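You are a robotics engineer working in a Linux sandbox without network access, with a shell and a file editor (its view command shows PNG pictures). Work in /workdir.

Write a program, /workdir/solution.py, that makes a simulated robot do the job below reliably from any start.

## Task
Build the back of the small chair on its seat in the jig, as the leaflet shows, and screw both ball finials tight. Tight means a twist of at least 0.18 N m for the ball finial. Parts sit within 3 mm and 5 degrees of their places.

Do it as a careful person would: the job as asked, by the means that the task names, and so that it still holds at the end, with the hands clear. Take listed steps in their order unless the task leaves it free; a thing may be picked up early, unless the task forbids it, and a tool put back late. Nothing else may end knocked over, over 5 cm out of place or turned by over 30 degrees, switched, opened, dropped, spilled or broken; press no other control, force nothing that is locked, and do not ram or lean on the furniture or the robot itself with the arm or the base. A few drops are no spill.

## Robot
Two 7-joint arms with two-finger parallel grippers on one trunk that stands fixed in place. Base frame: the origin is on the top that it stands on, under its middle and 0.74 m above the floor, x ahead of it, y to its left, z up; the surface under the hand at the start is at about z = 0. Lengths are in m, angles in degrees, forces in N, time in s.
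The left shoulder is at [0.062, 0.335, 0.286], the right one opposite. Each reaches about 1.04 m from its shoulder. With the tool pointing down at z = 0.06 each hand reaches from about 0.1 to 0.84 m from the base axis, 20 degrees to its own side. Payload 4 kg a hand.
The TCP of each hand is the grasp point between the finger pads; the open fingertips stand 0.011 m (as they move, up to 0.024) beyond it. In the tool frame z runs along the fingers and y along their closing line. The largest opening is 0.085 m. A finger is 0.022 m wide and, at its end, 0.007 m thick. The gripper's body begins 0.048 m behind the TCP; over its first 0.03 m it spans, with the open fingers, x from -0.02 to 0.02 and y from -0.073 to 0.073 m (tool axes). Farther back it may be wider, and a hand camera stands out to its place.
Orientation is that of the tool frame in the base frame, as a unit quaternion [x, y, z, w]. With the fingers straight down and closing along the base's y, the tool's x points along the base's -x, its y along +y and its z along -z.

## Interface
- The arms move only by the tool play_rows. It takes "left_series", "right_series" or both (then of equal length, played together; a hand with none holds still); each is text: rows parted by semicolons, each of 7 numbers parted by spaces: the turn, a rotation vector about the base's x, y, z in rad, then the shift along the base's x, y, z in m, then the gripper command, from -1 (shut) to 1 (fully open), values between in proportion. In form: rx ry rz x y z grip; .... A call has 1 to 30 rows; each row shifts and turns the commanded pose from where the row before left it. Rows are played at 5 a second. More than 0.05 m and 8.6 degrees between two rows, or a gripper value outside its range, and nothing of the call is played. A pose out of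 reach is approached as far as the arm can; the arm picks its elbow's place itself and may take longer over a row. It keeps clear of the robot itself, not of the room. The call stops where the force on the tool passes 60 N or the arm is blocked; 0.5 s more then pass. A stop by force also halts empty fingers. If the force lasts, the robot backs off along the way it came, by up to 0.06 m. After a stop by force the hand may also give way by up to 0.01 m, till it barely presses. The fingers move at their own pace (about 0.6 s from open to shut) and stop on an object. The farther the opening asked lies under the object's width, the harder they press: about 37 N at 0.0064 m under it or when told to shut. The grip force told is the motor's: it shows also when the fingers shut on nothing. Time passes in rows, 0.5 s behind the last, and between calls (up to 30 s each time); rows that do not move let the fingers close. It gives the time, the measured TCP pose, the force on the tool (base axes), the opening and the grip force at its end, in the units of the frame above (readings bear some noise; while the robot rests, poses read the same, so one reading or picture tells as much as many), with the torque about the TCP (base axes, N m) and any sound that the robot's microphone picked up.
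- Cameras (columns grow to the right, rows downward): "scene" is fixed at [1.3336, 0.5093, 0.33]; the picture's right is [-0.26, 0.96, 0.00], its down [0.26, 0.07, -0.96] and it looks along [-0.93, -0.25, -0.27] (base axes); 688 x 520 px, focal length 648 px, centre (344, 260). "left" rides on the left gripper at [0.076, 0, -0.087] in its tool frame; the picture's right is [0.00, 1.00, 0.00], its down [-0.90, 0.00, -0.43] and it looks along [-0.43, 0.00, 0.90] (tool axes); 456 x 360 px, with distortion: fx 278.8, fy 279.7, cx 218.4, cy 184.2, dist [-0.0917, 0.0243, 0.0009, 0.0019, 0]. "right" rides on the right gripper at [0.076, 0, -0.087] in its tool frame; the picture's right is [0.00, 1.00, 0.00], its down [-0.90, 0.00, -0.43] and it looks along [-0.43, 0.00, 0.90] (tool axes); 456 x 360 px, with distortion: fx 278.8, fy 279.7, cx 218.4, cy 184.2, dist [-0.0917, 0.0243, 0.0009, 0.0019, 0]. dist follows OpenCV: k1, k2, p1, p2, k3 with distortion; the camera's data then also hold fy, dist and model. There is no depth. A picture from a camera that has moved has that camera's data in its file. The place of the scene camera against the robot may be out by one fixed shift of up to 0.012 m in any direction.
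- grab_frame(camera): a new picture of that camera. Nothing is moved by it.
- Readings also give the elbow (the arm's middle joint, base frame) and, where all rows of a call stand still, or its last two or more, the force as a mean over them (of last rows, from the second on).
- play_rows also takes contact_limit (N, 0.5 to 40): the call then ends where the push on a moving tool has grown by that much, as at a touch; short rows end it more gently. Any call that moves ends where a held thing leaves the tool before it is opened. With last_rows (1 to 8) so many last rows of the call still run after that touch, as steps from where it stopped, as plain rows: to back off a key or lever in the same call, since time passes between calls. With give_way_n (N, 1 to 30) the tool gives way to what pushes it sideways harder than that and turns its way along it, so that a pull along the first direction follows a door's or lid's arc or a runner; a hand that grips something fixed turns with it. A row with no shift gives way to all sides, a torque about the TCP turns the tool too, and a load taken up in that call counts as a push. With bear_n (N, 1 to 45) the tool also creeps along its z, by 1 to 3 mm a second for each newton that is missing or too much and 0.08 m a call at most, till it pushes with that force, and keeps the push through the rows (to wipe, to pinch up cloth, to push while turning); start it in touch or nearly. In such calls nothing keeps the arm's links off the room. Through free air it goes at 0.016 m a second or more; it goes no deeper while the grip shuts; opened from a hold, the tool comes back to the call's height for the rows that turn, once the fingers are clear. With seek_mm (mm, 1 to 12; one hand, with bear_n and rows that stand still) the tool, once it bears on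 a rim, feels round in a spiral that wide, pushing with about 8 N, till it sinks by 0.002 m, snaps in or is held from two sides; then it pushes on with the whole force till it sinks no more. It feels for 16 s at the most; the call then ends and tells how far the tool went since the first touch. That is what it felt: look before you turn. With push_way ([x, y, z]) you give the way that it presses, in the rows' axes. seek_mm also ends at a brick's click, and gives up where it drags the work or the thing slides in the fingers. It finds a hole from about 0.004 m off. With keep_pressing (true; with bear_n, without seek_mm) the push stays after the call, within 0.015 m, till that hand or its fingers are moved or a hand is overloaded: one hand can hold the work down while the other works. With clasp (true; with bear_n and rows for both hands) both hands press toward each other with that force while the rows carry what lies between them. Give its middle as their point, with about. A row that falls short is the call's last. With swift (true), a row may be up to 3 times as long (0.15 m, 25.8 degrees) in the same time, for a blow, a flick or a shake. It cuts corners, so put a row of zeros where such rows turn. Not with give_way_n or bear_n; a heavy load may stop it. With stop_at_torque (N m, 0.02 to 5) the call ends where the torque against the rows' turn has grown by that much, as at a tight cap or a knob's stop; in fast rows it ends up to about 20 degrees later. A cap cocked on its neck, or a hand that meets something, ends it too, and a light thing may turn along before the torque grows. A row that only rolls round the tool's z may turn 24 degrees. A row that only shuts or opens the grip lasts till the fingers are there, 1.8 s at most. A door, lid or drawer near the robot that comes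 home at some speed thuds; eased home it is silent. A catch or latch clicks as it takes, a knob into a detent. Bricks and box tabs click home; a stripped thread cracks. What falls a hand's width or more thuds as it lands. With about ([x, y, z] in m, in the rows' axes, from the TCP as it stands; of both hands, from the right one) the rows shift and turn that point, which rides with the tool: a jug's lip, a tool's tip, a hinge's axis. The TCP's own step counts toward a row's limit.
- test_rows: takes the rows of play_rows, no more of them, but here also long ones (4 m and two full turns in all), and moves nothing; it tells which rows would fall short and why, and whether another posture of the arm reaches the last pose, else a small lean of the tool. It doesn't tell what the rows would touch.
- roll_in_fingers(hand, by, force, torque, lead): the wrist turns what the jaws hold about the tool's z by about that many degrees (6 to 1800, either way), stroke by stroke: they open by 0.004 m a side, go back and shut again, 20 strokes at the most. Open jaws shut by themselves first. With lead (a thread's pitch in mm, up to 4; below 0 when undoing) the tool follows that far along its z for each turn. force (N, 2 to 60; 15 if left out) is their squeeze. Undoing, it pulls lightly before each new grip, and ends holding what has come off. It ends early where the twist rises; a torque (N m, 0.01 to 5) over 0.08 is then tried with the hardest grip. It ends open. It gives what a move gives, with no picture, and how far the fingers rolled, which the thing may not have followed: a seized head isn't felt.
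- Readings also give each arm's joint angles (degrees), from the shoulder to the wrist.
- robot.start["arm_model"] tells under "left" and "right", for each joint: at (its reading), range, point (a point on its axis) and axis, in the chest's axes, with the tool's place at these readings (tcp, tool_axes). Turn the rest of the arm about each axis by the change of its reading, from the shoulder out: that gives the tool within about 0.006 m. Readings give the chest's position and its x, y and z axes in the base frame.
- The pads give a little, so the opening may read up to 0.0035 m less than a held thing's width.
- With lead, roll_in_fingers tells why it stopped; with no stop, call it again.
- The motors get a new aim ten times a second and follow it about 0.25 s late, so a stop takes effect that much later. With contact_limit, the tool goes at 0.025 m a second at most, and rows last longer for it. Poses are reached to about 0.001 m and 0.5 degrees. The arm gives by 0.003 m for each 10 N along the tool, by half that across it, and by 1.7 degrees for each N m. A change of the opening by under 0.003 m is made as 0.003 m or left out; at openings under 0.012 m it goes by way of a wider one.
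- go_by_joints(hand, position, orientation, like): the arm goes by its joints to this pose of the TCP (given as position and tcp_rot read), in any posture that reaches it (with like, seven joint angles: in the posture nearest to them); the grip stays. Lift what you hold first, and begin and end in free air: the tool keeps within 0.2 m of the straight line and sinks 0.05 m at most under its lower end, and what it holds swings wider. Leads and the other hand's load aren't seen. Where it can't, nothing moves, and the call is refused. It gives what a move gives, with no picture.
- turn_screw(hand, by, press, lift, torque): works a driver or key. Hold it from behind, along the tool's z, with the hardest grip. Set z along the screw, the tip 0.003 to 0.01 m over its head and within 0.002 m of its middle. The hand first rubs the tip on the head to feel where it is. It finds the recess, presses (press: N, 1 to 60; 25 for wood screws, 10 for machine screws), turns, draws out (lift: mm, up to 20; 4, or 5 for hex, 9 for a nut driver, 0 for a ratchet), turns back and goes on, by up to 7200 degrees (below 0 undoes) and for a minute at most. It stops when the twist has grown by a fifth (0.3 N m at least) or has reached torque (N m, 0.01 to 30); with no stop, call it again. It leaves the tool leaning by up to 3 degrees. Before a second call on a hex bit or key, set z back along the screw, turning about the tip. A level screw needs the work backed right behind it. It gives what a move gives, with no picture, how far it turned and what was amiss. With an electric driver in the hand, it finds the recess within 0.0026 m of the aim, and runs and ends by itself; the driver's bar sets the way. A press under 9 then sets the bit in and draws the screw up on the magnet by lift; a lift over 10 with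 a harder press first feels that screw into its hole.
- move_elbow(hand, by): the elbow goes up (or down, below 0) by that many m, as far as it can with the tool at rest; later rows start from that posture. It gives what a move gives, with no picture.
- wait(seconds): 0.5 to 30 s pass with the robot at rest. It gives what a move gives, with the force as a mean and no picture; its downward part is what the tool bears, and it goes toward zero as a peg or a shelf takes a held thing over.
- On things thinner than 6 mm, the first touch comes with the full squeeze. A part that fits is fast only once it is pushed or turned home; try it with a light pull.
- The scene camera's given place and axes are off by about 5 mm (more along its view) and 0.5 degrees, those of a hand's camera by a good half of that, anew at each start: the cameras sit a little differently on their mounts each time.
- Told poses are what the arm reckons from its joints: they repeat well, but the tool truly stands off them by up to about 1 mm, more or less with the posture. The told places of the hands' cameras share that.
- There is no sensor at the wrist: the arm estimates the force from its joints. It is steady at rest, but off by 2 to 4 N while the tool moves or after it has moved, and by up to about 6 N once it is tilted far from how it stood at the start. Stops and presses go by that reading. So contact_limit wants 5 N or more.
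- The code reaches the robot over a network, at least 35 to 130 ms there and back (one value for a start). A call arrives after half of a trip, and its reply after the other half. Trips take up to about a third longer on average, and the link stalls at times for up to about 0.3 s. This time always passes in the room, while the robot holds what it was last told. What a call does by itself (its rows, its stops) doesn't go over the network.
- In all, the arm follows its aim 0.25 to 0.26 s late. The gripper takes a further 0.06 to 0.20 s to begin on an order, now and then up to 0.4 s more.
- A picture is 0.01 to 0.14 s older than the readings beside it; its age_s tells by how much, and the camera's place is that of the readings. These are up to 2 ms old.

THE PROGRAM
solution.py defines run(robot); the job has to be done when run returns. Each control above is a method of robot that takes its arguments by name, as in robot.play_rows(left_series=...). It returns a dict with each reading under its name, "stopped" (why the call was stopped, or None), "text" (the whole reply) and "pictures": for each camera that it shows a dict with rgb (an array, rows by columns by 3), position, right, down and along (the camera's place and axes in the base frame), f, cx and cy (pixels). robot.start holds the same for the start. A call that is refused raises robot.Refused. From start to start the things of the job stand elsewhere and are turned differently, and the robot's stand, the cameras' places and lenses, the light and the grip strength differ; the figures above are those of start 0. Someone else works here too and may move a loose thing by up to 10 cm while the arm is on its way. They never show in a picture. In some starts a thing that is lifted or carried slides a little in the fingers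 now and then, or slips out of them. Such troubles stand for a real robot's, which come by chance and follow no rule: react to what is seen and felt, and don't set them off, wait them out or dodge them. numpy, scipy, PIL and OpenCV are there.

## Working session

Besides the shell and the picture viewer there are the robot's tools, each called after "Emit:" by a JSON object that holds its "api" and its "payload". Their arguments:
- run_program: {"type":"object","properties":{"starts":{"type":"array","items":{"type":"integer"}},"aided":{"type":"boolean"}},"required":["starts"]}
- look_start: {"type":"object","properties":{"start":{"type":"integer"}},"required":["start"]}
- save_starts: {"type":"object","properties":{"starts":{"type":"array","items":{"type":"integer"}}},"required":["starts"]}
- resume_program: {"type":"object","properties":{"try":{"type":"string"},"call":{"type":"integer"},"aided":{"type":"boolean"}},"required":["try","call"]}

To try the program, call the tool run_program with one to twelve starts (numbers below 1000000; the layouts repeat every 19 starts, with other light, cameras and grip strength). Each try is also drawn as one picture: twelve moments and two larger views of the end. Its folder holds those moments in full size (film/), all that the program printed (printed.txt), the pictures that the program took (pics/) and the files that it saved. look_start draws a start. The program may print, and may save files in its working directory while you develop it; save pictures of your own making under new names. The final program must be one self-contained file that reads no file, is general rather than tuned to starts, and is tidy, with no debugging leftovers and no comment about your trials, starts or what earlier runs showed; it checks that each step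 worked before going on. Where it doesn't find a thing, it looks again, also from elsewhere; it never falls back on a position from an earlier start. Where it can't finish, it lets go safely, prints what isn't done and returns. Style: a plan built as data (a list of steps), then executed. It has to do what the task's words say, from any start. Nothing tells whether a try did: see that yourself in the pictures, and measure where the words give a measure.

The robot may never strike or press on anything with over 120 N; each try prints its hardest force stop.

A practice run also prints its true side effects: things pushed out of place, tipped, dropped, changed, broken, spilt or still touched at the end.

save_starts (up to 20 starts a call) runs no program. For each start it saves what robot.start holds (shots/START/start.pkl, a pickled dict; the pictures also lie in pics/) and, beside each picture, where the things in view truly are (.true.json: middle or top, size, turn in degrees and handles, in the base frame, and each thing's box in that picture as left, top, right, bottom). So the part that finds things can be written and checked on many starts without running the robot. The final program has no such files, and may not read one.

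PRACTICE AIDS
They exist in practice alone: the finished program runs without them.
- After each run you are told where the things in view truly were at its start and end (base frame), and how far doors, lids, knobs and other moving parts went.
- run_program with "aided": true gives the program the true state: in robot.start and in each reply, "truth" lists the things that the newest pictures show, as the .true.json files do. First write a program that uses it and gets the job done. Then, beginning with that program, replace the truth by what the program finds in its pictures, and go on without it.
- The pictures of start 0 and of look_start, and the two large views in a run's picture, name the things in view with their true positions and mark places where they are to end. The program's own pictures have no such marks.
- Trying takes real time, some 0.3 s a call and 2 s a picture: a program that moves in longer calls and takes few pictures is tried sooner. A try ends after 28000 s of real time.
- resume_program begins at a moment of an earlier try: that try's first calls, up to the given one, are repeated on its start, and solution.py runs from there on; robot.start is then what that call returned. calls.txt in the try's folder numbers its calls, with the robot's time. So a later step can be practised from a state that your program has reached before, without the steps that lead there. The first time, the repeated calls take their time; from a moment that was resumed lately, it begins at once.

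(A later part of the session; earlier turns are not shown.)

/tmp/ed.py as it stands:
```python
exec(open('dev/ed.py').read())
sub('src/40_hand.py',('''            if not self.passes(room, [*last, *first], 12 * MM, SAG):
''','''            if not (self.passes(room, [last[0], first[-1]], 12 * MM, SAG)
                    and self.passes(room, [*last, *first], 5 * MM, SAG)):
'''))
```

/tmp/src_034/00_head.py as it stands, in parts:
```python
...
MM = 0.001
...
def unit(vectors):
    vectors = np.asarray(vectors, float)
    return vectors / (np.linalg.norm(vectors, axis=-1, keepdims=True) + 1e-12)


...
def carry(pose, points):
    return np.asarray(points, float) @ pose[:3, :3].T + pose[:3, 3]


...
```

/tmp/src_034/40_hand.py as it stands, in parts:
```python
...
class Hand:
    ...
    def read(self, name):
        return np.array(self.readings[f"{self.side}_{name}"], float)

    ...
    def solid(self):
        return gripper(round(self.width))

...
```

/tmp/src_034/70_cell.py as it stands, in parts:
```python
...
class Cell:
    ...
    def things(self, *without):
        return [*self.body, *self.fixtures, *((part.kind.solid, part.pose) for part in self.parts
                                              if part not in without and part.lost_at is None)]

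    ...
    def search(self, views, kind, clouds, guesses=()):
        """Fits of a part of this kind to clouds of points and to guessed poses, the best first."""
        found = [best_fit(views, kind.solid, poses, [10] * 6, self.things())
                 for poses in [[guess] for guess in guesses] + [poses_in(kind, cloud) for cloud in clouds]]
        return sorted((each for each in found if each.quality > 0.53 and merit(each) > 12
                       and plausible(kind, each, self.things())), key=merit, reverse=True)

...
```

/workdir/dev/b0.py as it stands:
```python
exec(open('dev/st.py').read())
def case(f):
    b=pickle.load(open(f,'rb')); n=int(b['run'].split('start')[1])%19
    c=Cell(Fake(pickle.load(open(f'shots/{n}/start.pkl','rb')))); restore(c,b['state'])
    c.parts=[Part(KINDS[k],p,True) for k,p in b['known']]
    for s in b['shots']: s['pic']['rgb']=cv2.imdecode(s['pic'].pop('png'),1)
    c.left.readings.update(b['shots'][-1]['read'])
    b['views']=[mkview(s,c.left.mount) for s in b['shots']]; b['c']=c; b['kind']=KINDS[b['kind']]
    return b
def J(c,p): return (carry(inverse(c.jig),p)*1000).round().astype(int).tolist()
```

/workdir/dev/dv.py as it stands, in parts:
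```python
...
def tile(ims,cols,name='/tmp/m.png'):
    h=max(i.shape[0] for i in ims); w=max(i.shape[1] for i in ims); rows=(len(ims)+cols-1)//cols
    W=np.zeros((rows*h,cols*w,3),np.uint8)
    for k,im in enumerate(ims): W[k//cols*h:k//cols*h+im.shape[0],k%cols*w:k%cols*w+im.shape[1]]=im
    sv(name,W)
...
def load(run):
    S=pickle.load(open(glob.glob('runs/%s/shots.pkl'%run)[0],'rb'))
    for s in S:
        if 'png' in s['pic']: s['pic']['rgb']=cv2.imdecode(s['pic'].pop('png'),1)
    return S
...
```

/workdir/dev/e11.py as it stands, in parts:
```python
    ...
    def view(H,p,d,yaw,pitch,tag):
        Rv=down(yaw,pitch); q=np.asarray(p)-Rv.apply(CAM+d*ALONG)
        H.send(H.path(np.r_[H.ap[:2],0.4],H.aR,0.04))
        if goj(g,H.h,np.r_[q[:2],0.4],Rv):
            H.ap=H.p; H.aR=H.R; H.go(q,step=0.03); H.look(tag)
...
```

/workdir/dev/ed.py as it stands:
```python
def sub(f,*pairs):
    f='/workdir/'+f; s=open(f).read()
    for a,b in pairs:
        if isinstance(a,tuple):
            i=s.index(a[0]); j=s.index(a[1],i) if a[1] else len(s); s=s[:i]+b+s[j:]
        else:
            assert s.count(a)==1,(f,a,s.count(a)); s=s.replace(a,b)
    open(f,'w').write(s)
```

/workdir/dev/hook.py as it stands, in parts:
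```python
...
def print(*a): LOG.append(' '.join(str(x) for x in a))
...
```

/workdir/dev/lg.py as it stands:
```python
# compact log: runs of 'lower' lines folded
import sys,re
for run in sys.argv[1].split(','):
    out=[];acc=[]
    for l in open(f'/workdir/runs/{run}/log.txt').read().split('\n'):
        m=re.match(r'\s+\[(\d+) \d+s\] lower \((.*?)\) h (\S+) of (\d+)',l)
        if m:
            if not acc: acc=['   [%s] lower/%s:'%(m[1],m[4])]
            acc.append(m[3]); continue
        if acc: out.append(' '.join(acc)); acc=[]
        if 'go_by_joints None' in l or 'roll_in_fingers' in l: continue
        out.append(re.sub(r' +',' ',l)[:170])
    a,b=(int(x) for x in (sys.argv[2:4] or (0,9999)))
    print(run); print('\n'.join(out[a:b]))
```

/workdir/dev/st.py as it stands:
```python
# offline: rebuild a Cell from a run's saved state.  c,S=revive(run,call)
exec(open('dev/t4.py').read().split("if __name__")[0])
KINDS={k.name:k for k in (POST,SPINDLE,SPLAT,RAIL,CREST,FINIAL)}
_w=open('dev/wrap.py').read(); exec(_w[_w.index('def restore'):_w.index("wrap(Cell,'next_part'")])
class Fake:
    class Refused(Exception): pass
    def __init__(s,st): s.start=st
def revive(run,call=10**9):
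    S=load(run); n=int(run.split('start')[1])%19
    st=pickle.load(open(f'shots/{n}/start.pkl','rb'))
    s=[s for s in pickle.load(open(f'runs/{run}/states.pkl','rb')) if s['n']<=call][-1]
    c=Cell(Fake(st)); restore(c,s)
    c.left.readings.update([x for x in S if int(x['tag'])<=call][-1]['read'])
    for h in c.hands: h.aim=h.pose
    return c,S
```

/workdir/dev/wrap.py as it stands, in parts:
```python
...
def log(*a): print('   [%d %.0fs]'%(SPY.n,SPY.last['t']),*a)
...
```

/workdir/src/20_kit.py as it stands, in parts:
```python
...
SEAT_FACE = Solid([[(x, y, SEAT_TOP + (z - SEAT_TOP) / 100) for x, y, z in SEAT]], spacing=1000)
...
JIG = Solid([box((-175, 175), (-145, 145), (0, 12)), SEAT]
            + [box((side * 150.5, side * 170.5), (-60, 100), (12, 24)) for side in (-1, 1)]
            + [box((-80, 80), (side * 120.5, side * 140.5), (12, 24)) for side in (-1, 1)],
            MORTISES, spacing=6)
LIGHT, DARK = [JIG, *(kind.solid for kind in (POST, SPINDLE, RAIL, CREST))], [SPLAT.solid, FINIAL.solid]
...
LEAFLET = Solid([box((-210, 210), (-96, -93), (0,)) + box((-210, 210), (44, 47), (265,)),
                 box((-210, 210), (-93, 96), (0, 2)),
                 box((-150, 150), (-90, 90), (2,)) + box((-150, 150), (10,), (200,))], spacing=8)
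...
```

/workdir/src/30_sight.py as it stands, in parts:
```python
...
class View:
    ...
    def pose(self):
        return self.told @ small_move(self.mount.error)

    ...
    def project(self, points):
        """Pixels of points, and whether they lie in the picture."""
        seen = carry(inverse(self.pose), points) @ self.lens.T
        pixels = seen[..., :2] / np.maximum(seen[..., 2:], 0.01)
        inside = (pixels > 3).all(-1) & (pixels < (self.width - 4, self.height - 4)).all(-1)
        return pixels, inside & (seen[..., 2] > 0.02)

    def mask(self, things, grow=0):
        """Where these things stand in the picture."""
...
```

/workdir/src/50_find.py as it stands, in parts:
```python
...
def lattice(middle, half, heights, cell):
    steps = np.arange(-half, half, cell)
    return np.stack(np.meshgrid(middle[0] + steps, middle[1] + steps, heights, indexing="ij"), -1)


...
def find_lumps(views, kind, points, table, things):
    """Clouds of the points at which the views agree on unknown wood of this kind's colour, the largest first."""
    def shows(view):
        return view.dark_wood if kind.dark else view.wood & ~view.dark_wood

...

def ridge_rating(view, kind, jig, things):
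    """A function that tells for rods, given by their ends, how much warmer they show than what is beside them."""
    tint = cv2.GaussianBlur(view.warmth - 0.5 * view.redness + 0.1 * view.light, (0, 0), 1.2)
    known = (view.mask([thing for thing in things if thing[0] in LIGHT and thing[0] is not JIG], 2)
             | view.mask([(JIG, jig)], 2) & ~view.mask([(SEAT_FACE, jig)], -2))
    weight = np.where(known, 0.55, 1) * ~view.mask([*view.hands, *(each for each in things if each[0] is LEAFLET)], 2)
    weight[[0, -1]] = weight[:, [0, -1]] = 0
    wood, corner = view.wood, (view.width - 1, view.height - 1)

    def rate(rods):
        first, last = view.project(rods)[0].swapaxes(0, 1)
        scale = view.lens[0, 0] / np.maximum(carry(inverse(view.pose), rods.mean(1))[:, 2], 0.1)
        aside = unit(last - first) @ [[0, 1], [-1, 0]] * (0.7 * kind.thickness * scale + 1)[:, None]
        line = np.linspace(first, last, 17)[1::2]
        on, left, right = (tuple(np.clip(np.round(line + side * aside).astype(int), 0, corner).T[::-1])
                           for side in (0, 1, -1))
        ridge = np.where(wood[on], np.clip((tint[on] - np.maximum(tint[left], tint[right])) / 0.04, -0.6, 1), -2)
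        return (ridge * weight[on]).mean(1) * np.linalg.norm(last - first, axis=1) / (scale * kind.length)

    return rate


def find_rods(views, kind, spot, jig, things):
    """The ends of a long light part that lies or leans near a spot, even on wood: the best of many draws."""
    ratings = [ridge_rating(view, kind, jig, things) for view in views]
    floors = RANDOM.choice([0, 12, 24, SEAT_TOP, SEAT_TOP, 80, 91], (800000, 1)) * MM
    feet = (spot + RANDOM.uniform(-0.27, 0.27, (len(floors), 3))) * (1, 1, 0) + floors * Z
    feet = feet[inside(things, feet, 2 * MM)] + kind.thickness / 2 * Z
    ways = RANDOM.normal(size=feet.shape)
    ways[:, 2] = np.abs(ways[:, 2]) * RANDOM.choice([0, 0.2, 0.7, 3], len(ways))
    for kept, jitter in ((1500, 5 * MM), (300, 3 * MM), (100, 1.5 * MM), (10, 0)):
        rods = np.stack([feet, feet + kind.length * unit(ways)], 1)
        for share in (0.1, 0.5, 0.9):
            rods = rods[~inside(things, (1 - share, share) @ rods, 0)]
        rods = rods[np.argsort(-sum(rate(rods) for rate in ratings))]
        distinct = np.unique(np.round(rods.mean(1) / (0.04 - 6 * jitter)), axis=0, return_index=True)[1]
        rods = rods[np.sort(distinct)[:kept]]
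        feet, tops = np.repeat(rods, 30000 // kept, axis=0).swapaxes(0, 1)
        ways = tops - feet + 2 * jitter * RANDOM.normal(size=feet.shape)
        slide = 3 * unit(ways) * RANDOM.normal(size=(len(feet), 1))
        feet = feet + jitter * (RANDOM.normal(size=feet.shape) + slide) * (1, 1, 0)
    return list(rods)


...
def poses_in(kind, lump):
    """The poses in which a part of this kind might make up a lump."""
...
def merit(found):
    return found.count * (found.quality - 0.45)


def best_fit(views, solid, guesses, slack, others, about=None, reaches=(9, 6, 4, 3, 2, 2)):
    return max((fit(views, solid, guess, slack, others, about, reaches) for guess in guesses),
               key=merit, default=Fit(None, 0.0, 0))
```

```bash
cd /workdir; cat /tmp/b1_[01].txt | sort -k2 | grep -v '^OK' | cut -c1-190; cat /tmp/b1_[01].txt | wc -l; pgrep -af b1.py
```

```text
BAD 031_start53_0350 spindle 10 [([-77, 51, 45], 92)] [] 1s
BAD 031_start57_0352 spindle 10 [([105, 17, 68], 113)] [] 1s
BAD 035_start110_0619 splat 4 [([0, -24, 109], 0)] [] 1s
BAD 035_start110_0685 splat 10 [([0, -24, 109], 0)] [] 1s
BAD 035_start111_0481 lower rail 4 [([0, 46, 47], 0)] [] 20s
BAD 035_start111_0518 lower rail 10 [([0, 46, 47], 0)] [] 1s
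BAD 035_start111_0640 lower rail 10 [([-1, 2, 47], 0)] [] 1s
BAD 035_start112_0338 lower rail 4 [([-1, 41, 47], 0)] ['q0.65 m188 d37', 'q0.65 m188 d37'] 17s
BAD 035_start112_0370 lower rail 10 [([-1, 41, 47], 0)] [] 1s
BAD 035_start112_0643 splat 4 [([-1, -23, 109], 0)] [] 1s
BAD 035_start112_0694 splat 4 [([-1, -23, 109], 0)] [] 1s
ok2 035_start113_0238 lower rail 4 [([-3, 43, 47], 0)] ['q0.59 m94 d28', 'q0.59 m50 d8', 'q0.54 m31 d8'] 16s
BAD 035_start113_0255 lower rail 4 [([-3, 43, 47], 0)] [] 19s
BAD 035_start113_0291 lower rail 10 [([-3, 43, 47], 0)] [] 1s
ok2 035_start113_0308 lower rail 4 [([-3, 43, 47], 0)] ['q0.89 m108 d7', 'q0.88 m103 d7', 'q0.88 m100 d7'] 16s
BAD 035_start113_0384 lower rail 10 [([-3, 43, 47], 0)] [] 1s
BAD 035_start114_0111 post 4 [([92, 94, 154], 0), ([91, -34, 47], 92)] [] 8s
ok2 035_start114_0373 lower rail 4 [([0, 47, 47], 0)] ['q0.53 m26 d8'] 17s
BAD 035_start114_0401 lower rail 4 [([0, 47, 47], 0)] ['q0.67 m131 d16'] 16s
BAD 035_start114_0438 lower rail 10 [([0, 47, 47], 0)] [] 1s
BAD 035_start115_0489 lower rail 4 [([0, -39, 47], 0)] ['q0.62 m83 d19', 'q0.56 m47 d15'] 17s
BAD 035_start115_0711 spindle 4 [([-104, 132, 64], 29)] ['q0.71 m28 d147', 'q0.70 m26 d98', 'q0.69 m22 d137'] 5s
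ok2 035_start115_0764 spindle 4 [([-104, 132, 64], 29)] ['q0.65 m111 d10', 'q0.58 m35 d134', 'q0.74 m28 d78'] 7s
BAD 035_start117_0184 post 4 [([0, -40, 47], 92)] [] 8s
BAD 035_start117_0448 lower rail 4 [([65, -33, 47], 0)] ['q0.54 m84 d68', 'q0.56 m76 d17', 'q0.54 m74 d34'] 20s
BAD 035_start117_0519 lower rail 10 [([65, -33, 47], 0)] ['q0.56 m30 d577'] 4s
BAD 035_start117_0583 lower rail 10 [([65, -33, 47], 0)] ['q0.54 m24 d575'] 4s
ok2 035_start118_0324 post 4 [([-1, -40, 47], 92)] ['q0.54 m56 d11', 'q0.54 m55 d10'] 8s
BAD 035_start118_0354 post 4 [([-1, -40, 47], 92)] ['q0.59 m67 d290', 'q0.60 m63 d288', 'q0.57 m60 d293'] 9s
BAD 035_start118_0624 splat 4 [([-51, -26, 109], 0)] [] 1s
BAD 035_start118_0856 crest rail 10 [([-1, -6, 60], 0)] [] 1s
ok2 035_start119_0110 post 4 [([-316, 86, 128], 19)] ['q0.61 m115 d10', 'q0.61 m114 d10', 'q0.72 m41 d259'] 15s
BAD 035_start119_0136 post 4 [([-316, 86, 128], 19)] ['q0.59 m78 d535', 'q0.58 m72 d537', 'q0.58 m72 d545'] 9s
ok2 035_start119_0427 lower rail 4 [([2, -40, 47], 180)] ['q0.84 m101 d8', 'q0.89 m99 d12', 'q0.84 m91 d10'] 21s
ok2 035_start119_0619 lower rail 4 [([13, -39, 47], 0)] ['q0.85 m91 d14', 'q0.80 m85 d10', 'q0.75 m75 d12'] 17s
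BAD 035_start119_0671 lower rail 10 [([13, -39, 47], 0)] [] 1s
BAD 035_start119_0753 lower rail 10 [([13, -39, 47], 0)] [] 1s
115
```

```bash
cd /workdir; export OMP_NUM_THREADS=1; cat > /tmp/e.py <<'E'
exec(open('dev/ed.py').read())
sub('src/50_find.py',
(('def ridge_rating','def find_rods'),'''def ridge_rating(view, kind, jig, things):
    """A function that tells for rods, given by their ends, how well they stand out from what is beside them.

    A round rod shows warmer than flat wood does. Of a rail, the shaded side that faces the camera shows.
    """
    square = bool(kind.axis[0])
    tint = -0.12 * view.light if square else view.warmth - 0.5 * view.redness + 0.1 * view.light
    tint, wood = cv2.GaussianBlur(tint, (0, 0), 1.2), view.wood | square & ~view.blue
    known = (view.mask([thing for thing in things if thing[0] in LIGHT and thing[0] is not JIG], 2)
             | view.mask([(JIG, jig)], 2) & ~view.mask([(SEAT_FACE, jig)], -2))
    weight = np.where(known, 0.55, 1) * ~view.mask([*view.hands, *(each for each in things if each[0] is LEAFLET)], 2)
    weight[[0, -1]] = weight[:, [0, -1]] = 0

    def pixels(rods):
        line = np.linspace(*view.project(rods)[0].swapaxes(0, 1), 17)[1::2]
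        return tuple(np.clip(np.round(line).astype(int), 0, (view.width - 1, view.height - 1)).T[::-1])

    def rate(rods):
        way, sight = unit(rods[:, 1] - rods[:, 0]), unit(view.pose[:3, 3] - rods.mean(1))
        aside = np.cross(way, sight)
        offsets = [0 * aside, 0.76 * unit(aside), -0.76 * unit(aside)]
        if square:
            near = unit(np.cross(way, Z))
            near *= np.sign((near * sight).sum(1, keepdims=True))
            offsets = [0.5 * near, 0 * near + 0.5 * Z, 0.9 * near - 0.5 * Z]
        on, left, right = (pixels(rods + kind.thickness * offset[:, None]) for offset in offsets)
        ridge = np.where(wood[on], np.clip((tint[on] - np.maximum(tint[left], tint[right])) / 0.04, -0.6, 1), -2)
        return (ridge * weight[on]).mean(1) * np.linalg.norm(aside, axis=1)

    return rate


'''))
E
python3 /tmp/e.py; cat > dev/b2.py <<'E'
# quality of find_rods alone: python3 dev/b2.py k m kinds
exec(open('dev/b0.py').read())
k,m=int(sys.argv[1]),int(sys.argv[2]); names=sys.argv[3].split(','); n=0
for f in sorted(glob.glob('bench/*.pkl')):
    b=pickle.load(open(f,'rb'))
    if len(b['shots'])!=4 or b['kind'].split()[0] not in names or not b['loose'] or max(t['centre'][2] for t in b['loose'])<0.03: continue
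    n+=1
    if n%m!=k: continue
    b=case(f); c=b['c']; kind=b['kind']; C=np.array([t['centre'] for t in b['loose']]); t0=time.time()
    A=sum(np.eye(3)-np.outer(v.pose[:3,2],v.pose[:3,2]) for v in b['views']); spot=np.linalg.solve(A,sum((np.eye(3)-np.outer(v.pose[:3,2],v.pose[:3,2]))@v.pose[:3,3] for v in b['views']))
    R=find_rods(b['views'],kind,spot,c.jig,c.things()); out=[]
    for i,r in enumerate(R):
        w=unit(r[1]-r[0]); d=C-r.mean(0); d=d[np.argmin(np.linalg.norm(d,axis=1))]; out.append((np.linalg.norm(d-w*(d@w))*1000+abs(d@w)*200,i,np.linalg.norm(d-w*(d@w))*1000,abs(d@w)*1000))
    F=c.search(b['views'],kind,R); d=[np.linalg.norm(C-carry(x.pose,kind.solid.middle),axis=1).min()*1000 for x in F]
    print('OK ' if d and d[0]<7 else 'ok2' if min(d[:2]+[99])<12 else 'BAD',f[6:-4],kind.name,[(J(c,p),t['tilt']) for p,t in zip(C,b['loose'])],'rod #%d side %.0f along %.0f'%min(out)[1:],['q%.2f m%.0f d%.0f'%(x.quality,merit(x),e) for x,e in zip(F[:2],d)],'%.0fs'%(time.time()-t0),flush=True)
E
(timeout 560 python3 dev/b2.py 0 2 lower,crest > /tmp/b2_0.txt &); timeout 560 python3 dev/b2.py 1 2 lower,crest > /tmp/b2_1.txt; sleep 10; cat /tmp/b2_[01].txt | sort -k2 | cut -c1-190
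```

```text
OK  035_start110_0880 crest rail [([-1, 46, 60], 0)] rod #1 side 3 along 20 ['q0.77 m160 d0', 'q0.67 m91 d15'] 19s
OK  035_start110_0981 crest rail [([7, 46, 60], 0)] rod #0 side 6 along 1 ['q0.86 m217 d1', 'q0.86 m215 d1'] 18s
OK  035_start111_0458 lower rail [([0, 46, 47], 0)] rod #1 side 13 along 10 ['q0.86 m394 d1'] 19s
OK  035_start111_0531 lower rail [([0, 46, 47], 0)] rod #0 side 6 along 14 ['q0.87 m356 d0', 'q0.86 m350 d0'] 18s
OK  035_start111_0578 lower rail [([-1, 2, 47], 0)] rod #3 side 11 along 10 ['q0.65 m178 d1', 'q0.63 m93 d61'] 18s
OK  035_start111_0608 lower rail [([-1, 2, 47], 0)] rod #0 side 5 along 6 ['q0.88 m402 d1', 'q0.88 m401 d1'] 19s
OK  035_start112_0321 lower rail [([-1, 41, 47], 0)] rod #3 side 4 along 24 ['q0.84 m302 d2', 'q0.84 m295 d2'] 18s
OK  035_start112_0338 lower rail [([-1, 41, 47], 0)] rod #6 side 3 along 38 ['q0.90 m444 d2', 'q0.90 m444 d2'] 18s
OK  035_start112_0393 lower rail [([-1, 41, 47], 0)] rod #4 side 8 along 30 ['q0.91 m382 d2', 'q0.67 m124 d19'] 17s
OK  035_start113_0238 lower rail [([-3, 43, 47], 0)] rod #0 side 8 along 0 ['q0.82 m322 d2', 'q0.63 m122 d27'] 17s
OK  035_start113_0308 lower rail [([-3, 43, 47], 0)] rod #2 side 4 along 22 ['q0.85 m366 d1', 'q0.85 m363 d1'] 18s
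OK  035_start113_0337 lower rail [([-3, 43, 47], 0)] rod #1 side 3 along 16 ['q0.85 m403 d2', 'q0.85 m402 d2'] 20s
OK  035_start114_0373 lower rail [([0, 47, 47], 0)] rod #1 side 6 along 6 ['q0.93 m452 d1', 'q0.66 m202 d36'] 18s
OK  035_start114_0401 lower rail [([0, 47, 47], 0)] rod #2 side 5 along 14 ['q0.88 m412 d0', 'q0.88 m412 d0'] 19s
OK  035_start114_0456 lower rail [([0, 47, 47], 0)] rod #1 side 11 along 17 ['q0.92 m401 d1', 'q0.92 m401 d1'] 17s
OK  035_start115_0402 lower rail [([-12, -39, 52], 90)] rod #1 side 1 along 1 ['q0.89 m314 d1', 'q0.89 m313 d1'] 19s
OK  035_start115_0489 lower rail [([0, -39, 47], 0)] rod #2 side 15 along 12 ['q0.72 m262 d3', 'q0.58 m88 d33'] 17s
OK  035_start116_0397 lower rail [([98, -60, 52], 90)] rod #7 side 4 along 14 ['q0.88 m253 d1', 'q0.88 m253 d1'] 20s
OK  035_start117_0475 lower rail [([65, -33, 47], 0)] rod #3 side 5 along 13 ['q0.89 m301 d2', 'q0.88 m300 d2'] 17s
OK  035_start117_0532 lower rail [([65, -33, 47], 0)] rod #0 side 16 along 4 ['q0.80 m347 d1', 'q0.76 m314 d2'] 18s
OK  035_start117_0551 lower rail [([65, -33, 47], 0)] rod #1 side 7 along 5 ['q0.86 m273 d2', 'q0.85 m272 d2'] 18s
OK  035_start118_0738 crest rail [([224, -27, 48], 10)] rod #1 side 15 along 4 ['q0.83 m361 d1', 'q0.83 m360 d1'] 18s
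OK  035_start118_0784 crest rail [([-1, -6, 60], 0)] rod #0 side 7 along 0 ['q0.89 m312 d1', 'q0.71 m174 d13'] 19s
OK  035_start118_0819 crest rail [([-1, -6, 60], 0)] rod #4 side 10 along 25 ['q0.91 m331 d1', 'q0.91 m317 d1'] 18s
OK  035_start118_0878 crest rail [([-1, -6, 60], 0)] rod #0 side 2 along 4 ['q0.90 m334 d0', 'q0.90 m334 d0'] 18s
OK  035_start119_0388 lower rail [([2, -40, 47], 180)] rod #3 side 6 along 18 ['q0.73 m206 d1', 'q0.67 m157 d10'] 17s
OK  035_start119_0427 lower rail [([2, -40, 47], 180)] rod #0 side 4 along 9 ['q0.80 m178 d2', 'q0.80 m178 d3'] 17s
OK  035_start119_0506 lower rail [([-12, -40, 52], 90)] rod #0 side 2 along 4 ['q0.80 m231 d1', 'q0.80 m231 d1'] 17s
OK  035_start119_0619 lower rail [([13, -39, 47], 0)] rod #0 side 9 along 15 ['q0.84 m228 d2', 'q0.84 m226 d2'] 17s
OK  035_start119_0713 lower rail [([13, -39, 47], 0)] rod #1 side 5 along 21 ['q0.82 m310 d1', 'q0.82 m309 d1'] 17s
BAD 035_start110_0367 lower rail [([239, -34, 50], 9)] rod #2 side 182 along 3 [] 18s
BAD 035_start111_0414 lower rail [([258, -50, 43], 2)] rod #7 side 214 along 10 [] 17s
BAD 035_start111_0481 lower rail [([0, 46, 47], 0)] rod #3 side 13 along 10 ['q0.63 m162 d36', 'q0.77 m31 d316'] 18s
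BAD 035_start112_0790 crest rail [([286, -22, 42], 7)] rod #4 side 272 along 2 [] 18s
BAD 035_start113_0255 lower rail [([-3, 43, 47], 0)] rod #5 side 14 along 18 [] 17s
BAD 035_start114_0281 lower rail [([163, -18, 49], 83)] rod #7 side 217 along 71 ['q0.57 m53 d276', 'q0.55 m48 d265'] 18s
BAD 035_start114_0704 crest rail [([156, 8, 47], 90)] rod #8 side 227 along 43 ['q0.67 m83 d440', 'q0.61 m64 d430'] 17s
BAD 035_start115_0898 crest rail [([278, -62, 31], 90)] rod #1 side 157 along 34 [] 18s
BAD 035_start116_0350 lower rail [([243, -32, 50], 8)] rod #7 side 184 along 11 [] 17s
BAD 035_start117_0448 lower rail [([65, -33, 47], 0)] rod #6 side 15 along 18 [] 19s
ok2 035_start119_0603 lower rail [([13, -39, 47], 0)] rod #0 side 13 along 12 ['q0.69 m139 d18', 'q0.57 m100 d3'] 18s
BAD 035_start119_0687 lower rail [([13, -39, 47], 0)] rod #0 side 16 along 2 [] 16s
```

```bash
cd /workdir; export OMP_NUM_THREADS=1; cat > /tmp/a.py <<'E'
exec(open('dev/b0.py').read())
ims=[]
for f in sys.argv[1:]:
    b=case('bench/%s.pkl'%f); c=b['c']; kind=b['kind']
    A=sum(np.eye(3)-np.outer(v.pose[:3,2],v.pose[:3,2]) for v in b['views']); spot=np.linalg.solve(A,sum((np.eye(3)-np.outer(v.pose[:3,2],v.pose[:3,2]))@v.pose[:3,3] for v in b['views']))
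    pts=lattice(spot,0.3,np.arange(0.004,0.28,0.004),4*MM)
    L=find_lumps(b['views'],kind,pts,c.table,c.things()); print(f,J(c,spot))
    for l in L[:3]:
        P=poses_in(kind,l); F=best_fit(b['views'],kind.solid,P,[10]*6,c.things()); print(len(l),J(c,l.min(0)),J(c,l.max(0)),J(c,l.mean(0)),len(P),F[1:],P and J(c,carry(F.pose,kind.solid.middle)))
    ims+=[cv2.resize(v.rgb,None,fx=0.75,fy=0.75) for v in b['views']]
tile(ims,4)
E
python3 /tmp/a.py 035_start110_0619 035_start112_0643 035_start118_0624 035_start117_0184; python3 dev/lg.py 035_start110 | grep -A22 'DROP splat' | head -50 | cut -c1-150
```

```text
035_start110_0619 [-24, 48, 126]
5003 [-69, -26, 40] [61, -37, 276] [-1, -29, 117] 0 (0.0, 0) []
035_start112_0643 [14, 108, 184]
5884 [-71, -45, 40] [70, -33, 260] [-2, -33, 109] 0 (0.0, 0) []
035_start118_0624 [-17, 85, 162]
6074 [-134, -71, 40] [19, -14, 232] [-55, -36, 107] 0 (0.0, 0) []
47 [-105, -122, 16] [-60, -122, 32] [-88, -124, 23] 0 (0.0, 0) []
035_start117_0184 [6, -32, 138]
1757 [-79, -43, 184] [60, -35, 260] [-8, -43, 222] 0 (0.0, 0) []
1071 [-251, -165, 208] [-50, -72, 252] [-151, -105, 231] 12 (0.4216336833584031, 546) [-144, -101, 229]
642 [-246, -187, 252] [-107, -151, 268] [-173, -168, 262] 12 (0.5124744010482096, 305) [-223, -189, 260]
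DROP splat lane row 0 at [ 0 -8 105] -> [([0, -24, 109], 0)]
 [573 978s] follow failed 9 goal [0.37 0.2 0.26] [ 0. 0. -1.] miss [ 72.8 -72.5 -30.5] 0.1 q [ 32. 23. 4. 95. -2. 62. -72.] [ 31. 20. 4. 96. -2. 63. -
splat: the splat slipped out of the fingers
 [593 1009s] search splat [('0.70', 575)]
 [604 1022s] confirm splat False q0.63 n396 err[0.7 1.1 0.4] tilt0/1
 [619 1043s] search splat [('0.69', 1099), ('0.55', 277)]
 [634 1071s] confirm splat False q0.56 n392 err[ 0.4 0.7 -0.1] tilt0/1
 [647 1090s] confirm splat False q0.22 n422 err[161.4 -35.5 153.6] tilt0/90
 [685 1135s] search splat []
splat: the splat is nowhere to be seen
 [701 1164s] search splat [('0.67', 516), ('0.68', 135)]
 [715 1185s] confirm splat True q0.59 n376 err[-1. 0. -0.5] tilt0/0
FOUND splat [ -1 -24 109] up [ 0. -0. 1.]
 [726 1201s] picked splat tilt 0 cost 0.0 open 30 width 7.9
DROP splat lane row 2 at [ 0 26 105] -> [([-2, 51, 77], 58)]
 [734 1214s] follow failed 9 goal [0.36 0.2 0.26] [ 0. 0. -1.] miss [ 48.7 -48.6 -31.1] 0.2 q [ 36. 23. 10. 95. -4. 62. -69.] [ 35. 17. 11. 103. -3. 6
splat: the splat slipped out of the fingers
 [753 1247s] search splat [('0.71', 515)]
 [764 1262s] confirm splat True q0.73 n425 err[-0.4 1.1 0.6] tilt58/59
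FOUND splat [-1 52 78] up [-0.03 0.85 0.52]
 [772 1277s] picked splat tilt 31 cost 2.3 open 78 width 56.1
   [782] lower/0: 0.2
 [795 1310s] confirm splat True q0.74 n359 err[-0.8 1. 0. ] tilt90/90
 [802 1320s] picked splat tilt 60 cost 6.2 open 62 width 39.9
 [811 1345s] watch q0.74 n289 seen [-0.6 0.6 0.1] 0.2 err[-0. 0.3 -0.5] tilt0/0
   [818] lower/12: 12.1 0.1
 [826 1367s] inspect q0.73 n258 off [ 0.4 -1.6 0.3] err[ 0.6 0.4 -2.1] tilt0/0
done: splat
 [842 1393s] confirm crest rail True q0.80 n604 err[0.1 0.3 0. ] tilt0/0
 [851 1409s] picked crest rail tilt 0 cost 0.0 open 44 width 22.1
DROP crest rail lane row 10 at [ 0 50 281] -> [([-1, 46, 60], 0)]
 [861 1431s] follow failed 16 goal [0.36 0.2 0.33] [ 0. 0. -1.] miss [ 31.2 -31.3 -15.9] 0.4 q [ 29. 30. 0. 103. -0. 47. -73.] [ 26. 9. 1. 95. -0. 76.
crest rail: the crest rail slipped out of the fingers
 [880 1463s] search crest rail [('0.60', 582), ('0.56', 598), ('0.53', 610)]
 [891 1485s] confirm crest rail True q0.76 n610 err[-0.7 0.4 0. ] tilt0/0
FOUND crest rail [-1 46 60] up [ 0. -0. 1.]
 [903 1513s] nudged crest rail [-1 46 60] -> [29 46 60]
```

View /tmp/m.png

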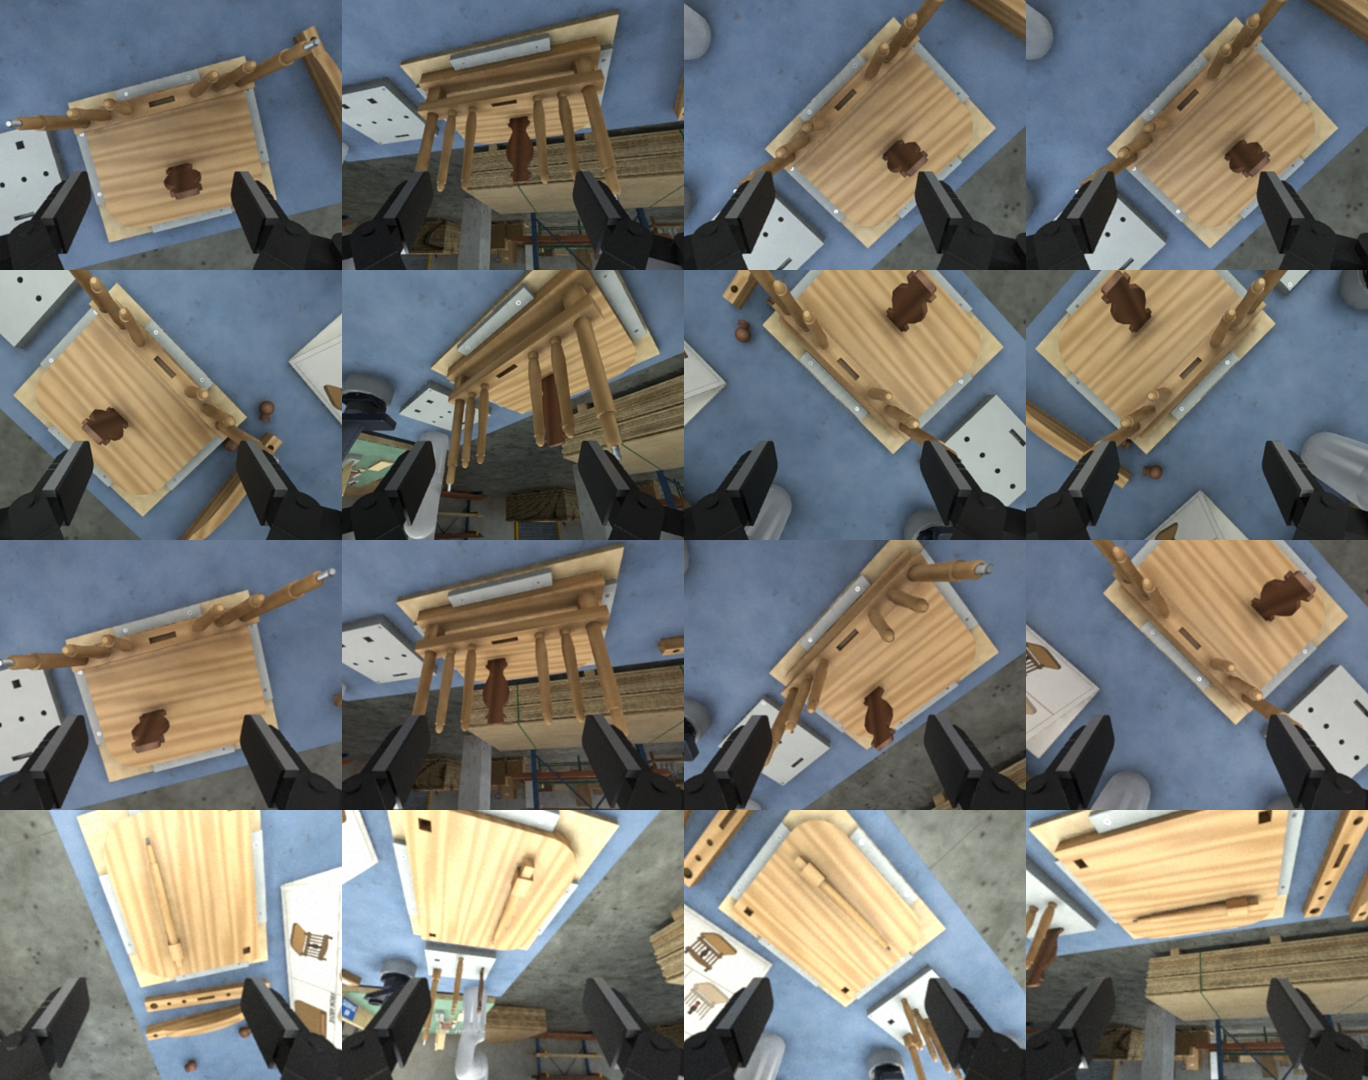

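```bash
cd /workdir; cat > dev/cq.py <<'E'
import re,glob,sys,numpy as np
from collections import defaultdict
D=defaultdict(list)
for f in sorted(sum((glob.glob('runs/%s_*/log.txt'%r) for r in sys.argv[1:]),[])):
    for l in open(f):
        m=re.match(r'\s+\[(\d+) \d+s\] confirm (\w+).*? (True|False) q(\S+) n(\d+) err\[(.*?)\] tilt(\S+)/(\S+)',l)
        if not m: continue
        e=np.linalg.norm([float(x) for x in m[6].split()]); dt=abs(float(m[7])-float(m[8]))
        D[m[2],'good' if e<4.5 and dt<15 else 'near' if e<20 else 'none'].append(float(m[4]))
for k in sorted(D):
    q=np.sort(D[k]); print(k,len(q),q[:14] if k[1]=='good' else q[::-1][:14])
E
python3 dev/cq.py 029 031 035; for s in 110 112 114 115 116 117 118; do echo == $s; grep -av '^ ' runs/035_start$s/log.txt | grep -av '^done\|slipped' | cut -c1-110; grep -a 'nudged\|STOP\|handed' runs/035_start$s/log.txt | cut -c1-120; done
```

```text
('crest', 'good') 33 [0.66 0.69 0.71 0.71 0.72 0.74 0.76 0.77 0.77 0.77 0.8  0.8  0.8  0.81]
('crest', 'near') 2 [0.7  0.47]
('finial', 'good') 150 [0.69 0.71 0.73 0.74 0.74 0.75 0.75 0.76 0.76 0.77 0.78 0.78 0.79 0.8 ]
('finial', 'near') 53 [0.32 0.32 0.32 0.32 0.31 0.3  0.3  0.3  0.29 0.29 0.28 0.28 0.27 0.27]
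('finial', 'none') 6 [0.59 0.41 0.34 0.08 0.06 0.06]
('lower', 'good') 40 [0.62 0.64 0.65 0.67 0.67 0.68 0.69 0.69 0.7  0.71 0.71 0.72 0.73 0.74]
('lower', 'near') 16 [0.81 0.75 0.68 0.64 0.62 0.6  0.59 0.59 0.58 0.57 0.56 0.53 0.53 0.53]
('lower', 'none') 6 [0.52 0.51 0.44 0.2  0.19 0.12]
('post', 'good') 41 [0.58 0.59 0.62 0.62 0.64 0.64 0.64 0.65 0.65 0.66 0.69 0.69 0.69 0.74]
('post', 'near') 2 [0.63 0.59]
('post', 'none') 9 [0.51 0.38 0.35 0.31 0.28 0.27 0.26 0.25 0.25]
('spindle', 'good') 78 [0.63 0.66 0.67 0.7  0.74 0.76 0.76 0.76 0.77 0.78 0.78 0.78 0.79 0.8 ]
('spindle', 'near') 4 [0.39 0.3  0.29 0.22]
('spindle', 'none') 13 [0.72 0.71 0.62 0.49 0.45 0.39 0.3  0.29 0.28 0.19 0.14 0.13 0.13]
('splat', 'good') 60 [0.49 0.56 0.57 0.57 0.58 0.59 0.59 0.59 0.59 0.61 0.62 0.63 0.63 0.65]
('splat', 'near') 5 [0.55 0.28 0.24 0.23 0.22]
('splat', 'none') 15 [0.46 0.43 0.4  0.39 0.36 0.35 0.35 0.35 0.34 0.34 0.32 0.22 0.22 0.21]
== 110
DROP post lane row 14 at [-9 94 90] -> [([2, 94, 151], 16)]
first post: the left hand did not arrive: out of reach
FOUND post [-313   67   34] up [-0.97 -0.23 -0.04]
FOUND post [  1 -41  49] up [-1.    0.   -0.05]
DROP post lane row 4 at [-350   90   44] -> [([-351, 90, 123], 0)]
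DROP lower rail lane row 10 at [254  -8  95] -> [([246, -7, 10], 0)]
FOUND lower rail [247  -6  10] up [-0. -0.  1.]
DROP lower rail lane row 2 at [207 -25  91] -> [([239, -34, 50], 9)]
FOUND lower rail [238 -34  51] up [-0.03 -0.17  0.98]
DROP splat lane row 0 at [  0  -8 105] -> [([0, -24, 109], 0)]
splat: the splat is nowhere to be seen
FOUND splat [ -1 -24 109] up [ 0. -0.  1.]
DROP splat lane row 2 at [  0  26 105] -> [([-2, 51, 77], 58)]
FOUND splat [-1 52 78] up [-0.03  0.85  0.52]
DROP crest rail lane row 10 at [  0  50 281] -> [([-1, 46, 60], 0)]
FOUND crest rail [-1 46 60] up [ 0. -0.  1.]
DROP crest rail lane row 8 at [  0  45 263] -> [([7, 46, 60], 0)]
FOUND crest rail [ 6 47 60] up [ 0. -0.  1.]
DROP finial lane row 4 at [125  12 202] -> [([342, 4, 13], 83)]
FOUND finial [343   4  13] up [-0.4   0.9   0.15]
DROP finial lane row 11 at [ 92 -23  96] -> [([43, -97, 50], 81)]
FOUND finial [ 43 -97  50] up [0.36 0.92 0.15]
   [98] STOP stopped in row 2 (left hand): it sank and bears again, or is held from two sides; the commanded pose is now
   [235] STOP stopped in row 2 (left hand): it sank and bears again, or is held from two sides; the commanded pose is no
   [903 1513s] nudged crest rail [-1 46 60] -> [29 46 60]
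   [924 1556s] nudged crest rail [23 46 60] -> [83 46 60]
   [1005 1699s] nudged crest rail [ 6 47 60] -> [36 47 60]
   [1024 1741s] nudged crest rail [30 47 60] -> [90 47 60]
== 112
DROP post lane row 3 at [-280   91   44] -> [([-281, 90, 123], 0)]
first post: the post does not go in
FOUND post [-329  137   25] up [-0.93  0.31 -0.18]
DROP lower rail lane row 3 at [ -1  40 137] -> [([-1, 41, 47], 0)]
lower rail: the lower rail is nowhere to be seen
FOUND lower rail [-1 40 47] up [ 0. -0.  1.]
DROP splat lane row 0 at [  1  -7 106] -> [([-1, -23, 109], 0)]
FOUND splat [  0 -23 108] up [ 0. -0.  1.]
DROP splat lane row 1 at [  1 -25  91] -> [([-1, -23, 109], 0)]
FOUND splat [ -1 -23 109] up [0. 0. 1.]
DROP crest rail lane row 9 at [283 -22  90] -> [([286, -22, 42], 7)]
FOUND crest rail [287 -23  43] up [ 0.12 -0.05  0.99]
DROP finial lane row 0 at [179 185  91] -> [([240, 128, 16], 128), ([201, 212, 13], 90)]
FOUND finial [201 211  13] up [-1.    0.01 -0.01]
FOUND finial [241 128  17] up [ 0.13  0.74 -0.66]
DROP finial lane row 9 at [243 -13  56] -> [([225, 14, 13], 90)]
FOUND finial [225  13  13] up [-0.98  0.21 -0.02]
   [143] STOP stopped in row 2 (left hand): it sank and bears again, or is held from two sides; the commanded pose is no
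== 114
DROP post lane row 22 at [125  94  89] -> [([92, 94, 154], 0)]
FOUND post [ 91 -34  47] up [-0.   -1.   -0.03]
DROP lower rail lane row 2 at [139 -29 157] -> [([163, -18, 49], 83)]
FOUND lower rail [163 -16  50] up [-0.44 -0.89  0.11]
DROP lower rail lane row 13 at [  0  95 300] -> [([0, 47, 47], 0)]
lower rail: the lower rail is nowhere to be seen
FOUND lower rail [ 1 48 47] up [ 0. -0.  1.]
DROP crest rail lane row 7 at [115 -25  91] -> [([156, 8, 47], 90)]
FOUND crest rail [155   9  47] up [0.01 1.   0.01]
FOUND finial [243  -1  13] up [0.21 0.98 0.02]
DROP finial lane row 2 at [162 -26  86] -> [([292, 3, 13], 82)]
FOUND finial [292   4  13] up [-0.74 -0.65  0.15]
DROP finial lane row 4 at [-127  185  173] -> [([-257, 187, 13], 90)]
FOUND finial [-257  188   13] up [0.98 0.21 0.03]
second finial: the finial is nowhere to be seen
second finial: the finial is nowhere to be seen
GIVEN UP second finial
   [325 604s] handed over lower rail
   [756 1347s] handed over crest rail
   [827] STOP stopped in row 30 (left hand): the held thing left the tool; the commanded pose is now the measured one
   [1082] STOP stopped in row 15 (left hand): the held thing left the tool; the commanded pose is now the measured one
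== 115
DROP post lane row 20 at [105  96  88] -> [([115, 95, 150], 16)]
first post: the left hand did not arrive: out of reach
FOUND post [-322   65   33] up [-0.93 -0.37 -0.04]
DROP lower rail lane row 0 at [220 -18  51] -> [([215, -18, 10], 0)]
FOUND lower rail [216 -19  10] up [-0. -0.  1.]
DROP lower rail lane row 7 at [233 -20 111] -> [([227, -23, 10], 0)]
FOUND lower rail [232 -35  10] up [-0. -0. -1.]
FOUND lower rail [-12 -39  52] up [ 0.  1. -0.]
FOUND lower rail [  1 -40  47] up [-0.  0.  1.]
fourth spindle: the fingers did not close on the spindle as they should
FOUND spindle [-371   18   84] up [ 0.16 -0.1   0.98]
FOUND spindle [-11  88  48] up [ 1.   -0.03 -0.06]
fourth spindle: there is no way to grasp the spindle
FOUND spindle [-11  97  57] up [-1.    0.04 -0.02]
fourth spindle: there is no way to grasp the spindle
GIVEN UP fourth spindle
DROP splat lane row 3 at [-149  -26   85] -> [([-258, -95, 16], 89)]
FOUND splat [-259  -96   17] up [-1.   -0.07  0.02]
splat: there is no way to grasp the splat
splat: there is no way to grasp the splat
GIVEN UP splat
DROP crest rail lane row 0 at [246 -26  91] -> [([278, -62, 31], 90)]
FOUND crest rail [278 -62  31] up [-0.03 -1.    0.02]
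DROP finial lane row 2 at [163 -26  85] -> [([272, -97, 13], 82)]
FOUND finial [273 -97  13] up [-0.71  0.69  0.15]
DROP finial lane row 8 at [291 123  53] -> [([233, 26, 19], 0)]
FOUND finial [233  26  19] up [-0. -0.  1.]
   [99] STOP stopped in row 2 (left hand): the held thing left the tool; the commanded pose is now the measured one
   [375 662s] handed over lower rail
   [456 824s] handed over lower rail
   [690] STOP stopped in row 7 (left hand): the held thing left the tool; the commanded pose is now the measured one
   [947 1661s] handed over crest rail
   [1109] STOP stopped in row 6 (left hand): the held thing left the tool; the commanded pose is now the measured one
== 116
DROP post lane row 4 at [-202   91   89] -> [([-177, 85, 116], 8)]
first post: the left hand did not arrive: out of reach
FOUND post [-266   91   83] up [-0.74 -0.01  0.67]
DROP post lane row 5 at [-275   92  103] -> [([-293, 85, 141], 1)]
second post: the left hand did not arrive: out of reach
FOUND post [-361   89  139] up [-0. -0.  1.]
DROP lower rail lane row 5 at [245 -24  95] -> [([243, -32, 50], 8)]
FOUND lower rail [242 -31  51] up [-0.02 -0.15  0.99]
DROP lower rail lane row 9 at [ 76 -25  90] -> [([98, -60, 52], 90)]
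FOUND lower rail [ 97 -59  52] up [ 0.02 -1.   -0.  ]
DROP splat lane row 1 at [-296  -40   74] -> [([-383, -122, 4], 90)]
FOUND splat [-382 -121    4] up [-0.98  0.21  0.  ]
DROP splat lane row 1 at [ 73 -34  90] -> [([-1, -43, 41], 90)]
FOUND splat [ -1 -42  43] up [-1.    0.02 -0.01]
splat: the fingers did not close on the splat as they should
FOUND splat [ -1 -56  41] up [-0.98  0.18 -0.  ]
DROP crest rail lane row 4 at [308  26  52] -> [([309, 28, 23], 0)]
FOUND crest rail [308  29  23] up [-0. -0.  1.]
DROP crest rail lane row 6 at [307  25  51] -> [([270, 33, 11], 90)]
FOUND crest rail [270  34  11] up [-0.98  0.19  0.  ]
DROP finial lane row 13 at [216 -24  51] -> [([224, -34, 13], 82)]
FOUND finial [223 -33  13] up [-0.62 -0.77  0.15]
DROP finial lane row 13 at [314  99  63] -> [([360, 183, 13], 90)]
FOUND finial [361 184  13] up [-0.4  -0.91  0.03]
   [102] STOP stopped in row 2 (left hand): it sank and bears again, or is held from two sides; the commanded pose is no
   [446 820s] handed over lower rail
   [676 1153s] nudged splat [-382 -121    4] -> [-412 -121    4]
   [769] STOP stopped in row 1 (left hand): the force on the tool passed its limit at 60 N (the readings are from after 
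   [1008 1702s] handed over crest rail
== 117
DROP post lane row 16 at [28 95 89] -> [([35, 94, 150], 18)]
first post: the left hand did not arrive: out of reach
FOUND post [-316   68   34] up [-0.97 -0.24 -0.03]
FOUND post [  1 -40  46] up [-1.    0.   -0.06]
DROP post lane row 16 at [-125   95   82] -> [([-126, 96, 136], 0)]
second post: the post does not go in
FOUND post [-373   91  129] up [-0.2  -0.    0.98]
DROP lower rail lane row 11 at [ 38 -25  90] -> [([65, -33, 47], 0)]
lower rail: the lower rail is nowhere to be seen
lower rail: the lower rail is nowhere to be seen
not done: lower rail, first spindle, second spindle, third spindle, fourth spindle, splat, crest rail, first f
   [95] STOP stopped in row 2 (left hand): it sank and bears again, or is held from two sides; the commanded pose is now
   [396] STOP stopped in row 2 (left hand): it sank and bears again, or is held from two sides; the commanded pose is no
== 118
DROP post lane row 8 at [-125   92   89] -> [([-269, 149, 15], 95)]
FOUND post [-269  149   15] up [-0.99  0.13 -0.09]
DROP post lane row 9 at [-237   92  104] -> [([-264, 92, 141], 0)]
second post: the left hand did not arrive: out of reach
FOUND post [-222   75   42] up [0.99 0.13 0.07]
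FOUND post [ -1 -39  47] up [ 1.   -0.   -0.03]
DROP splat lane row 10 at [-19 -25  85] -> [([-51, -26, 109], 0)]
FOUND splat [-51 -26 109] up [-0. -0.  1.]
DROP crest rail lane row 3 at [190 -26  90] -> [([224, -27, 48], 10)]
FOUND crest rail [225 -27  47] up [ 0.17 -0.01  0.99]
DROP crest rail lane row 2 at [ -1   2 151] -> [([-1, -6, 60], 0)]
crest rail: the crest rail is nowhere to be seen
FOUND crest rail [-2 -5 60] up [ 0. -0.  1.]
DROP finial lane row 4 at [125  -9 219] -> [([26, -36, 50], 83)]
FOUND finial [ 27 -36  50] up [0.99 0.   0.15]
DROP finial lane row 11 at [127 162 206] -> [([110, 219, 13], 82)]
FOUND finial [110 220  13] up [-0.75 -0.64  0.15]
   [214] STOP stopped in row 2 (left hand): it sank and bears again, or is held from two sides; the commanded pose is no
```

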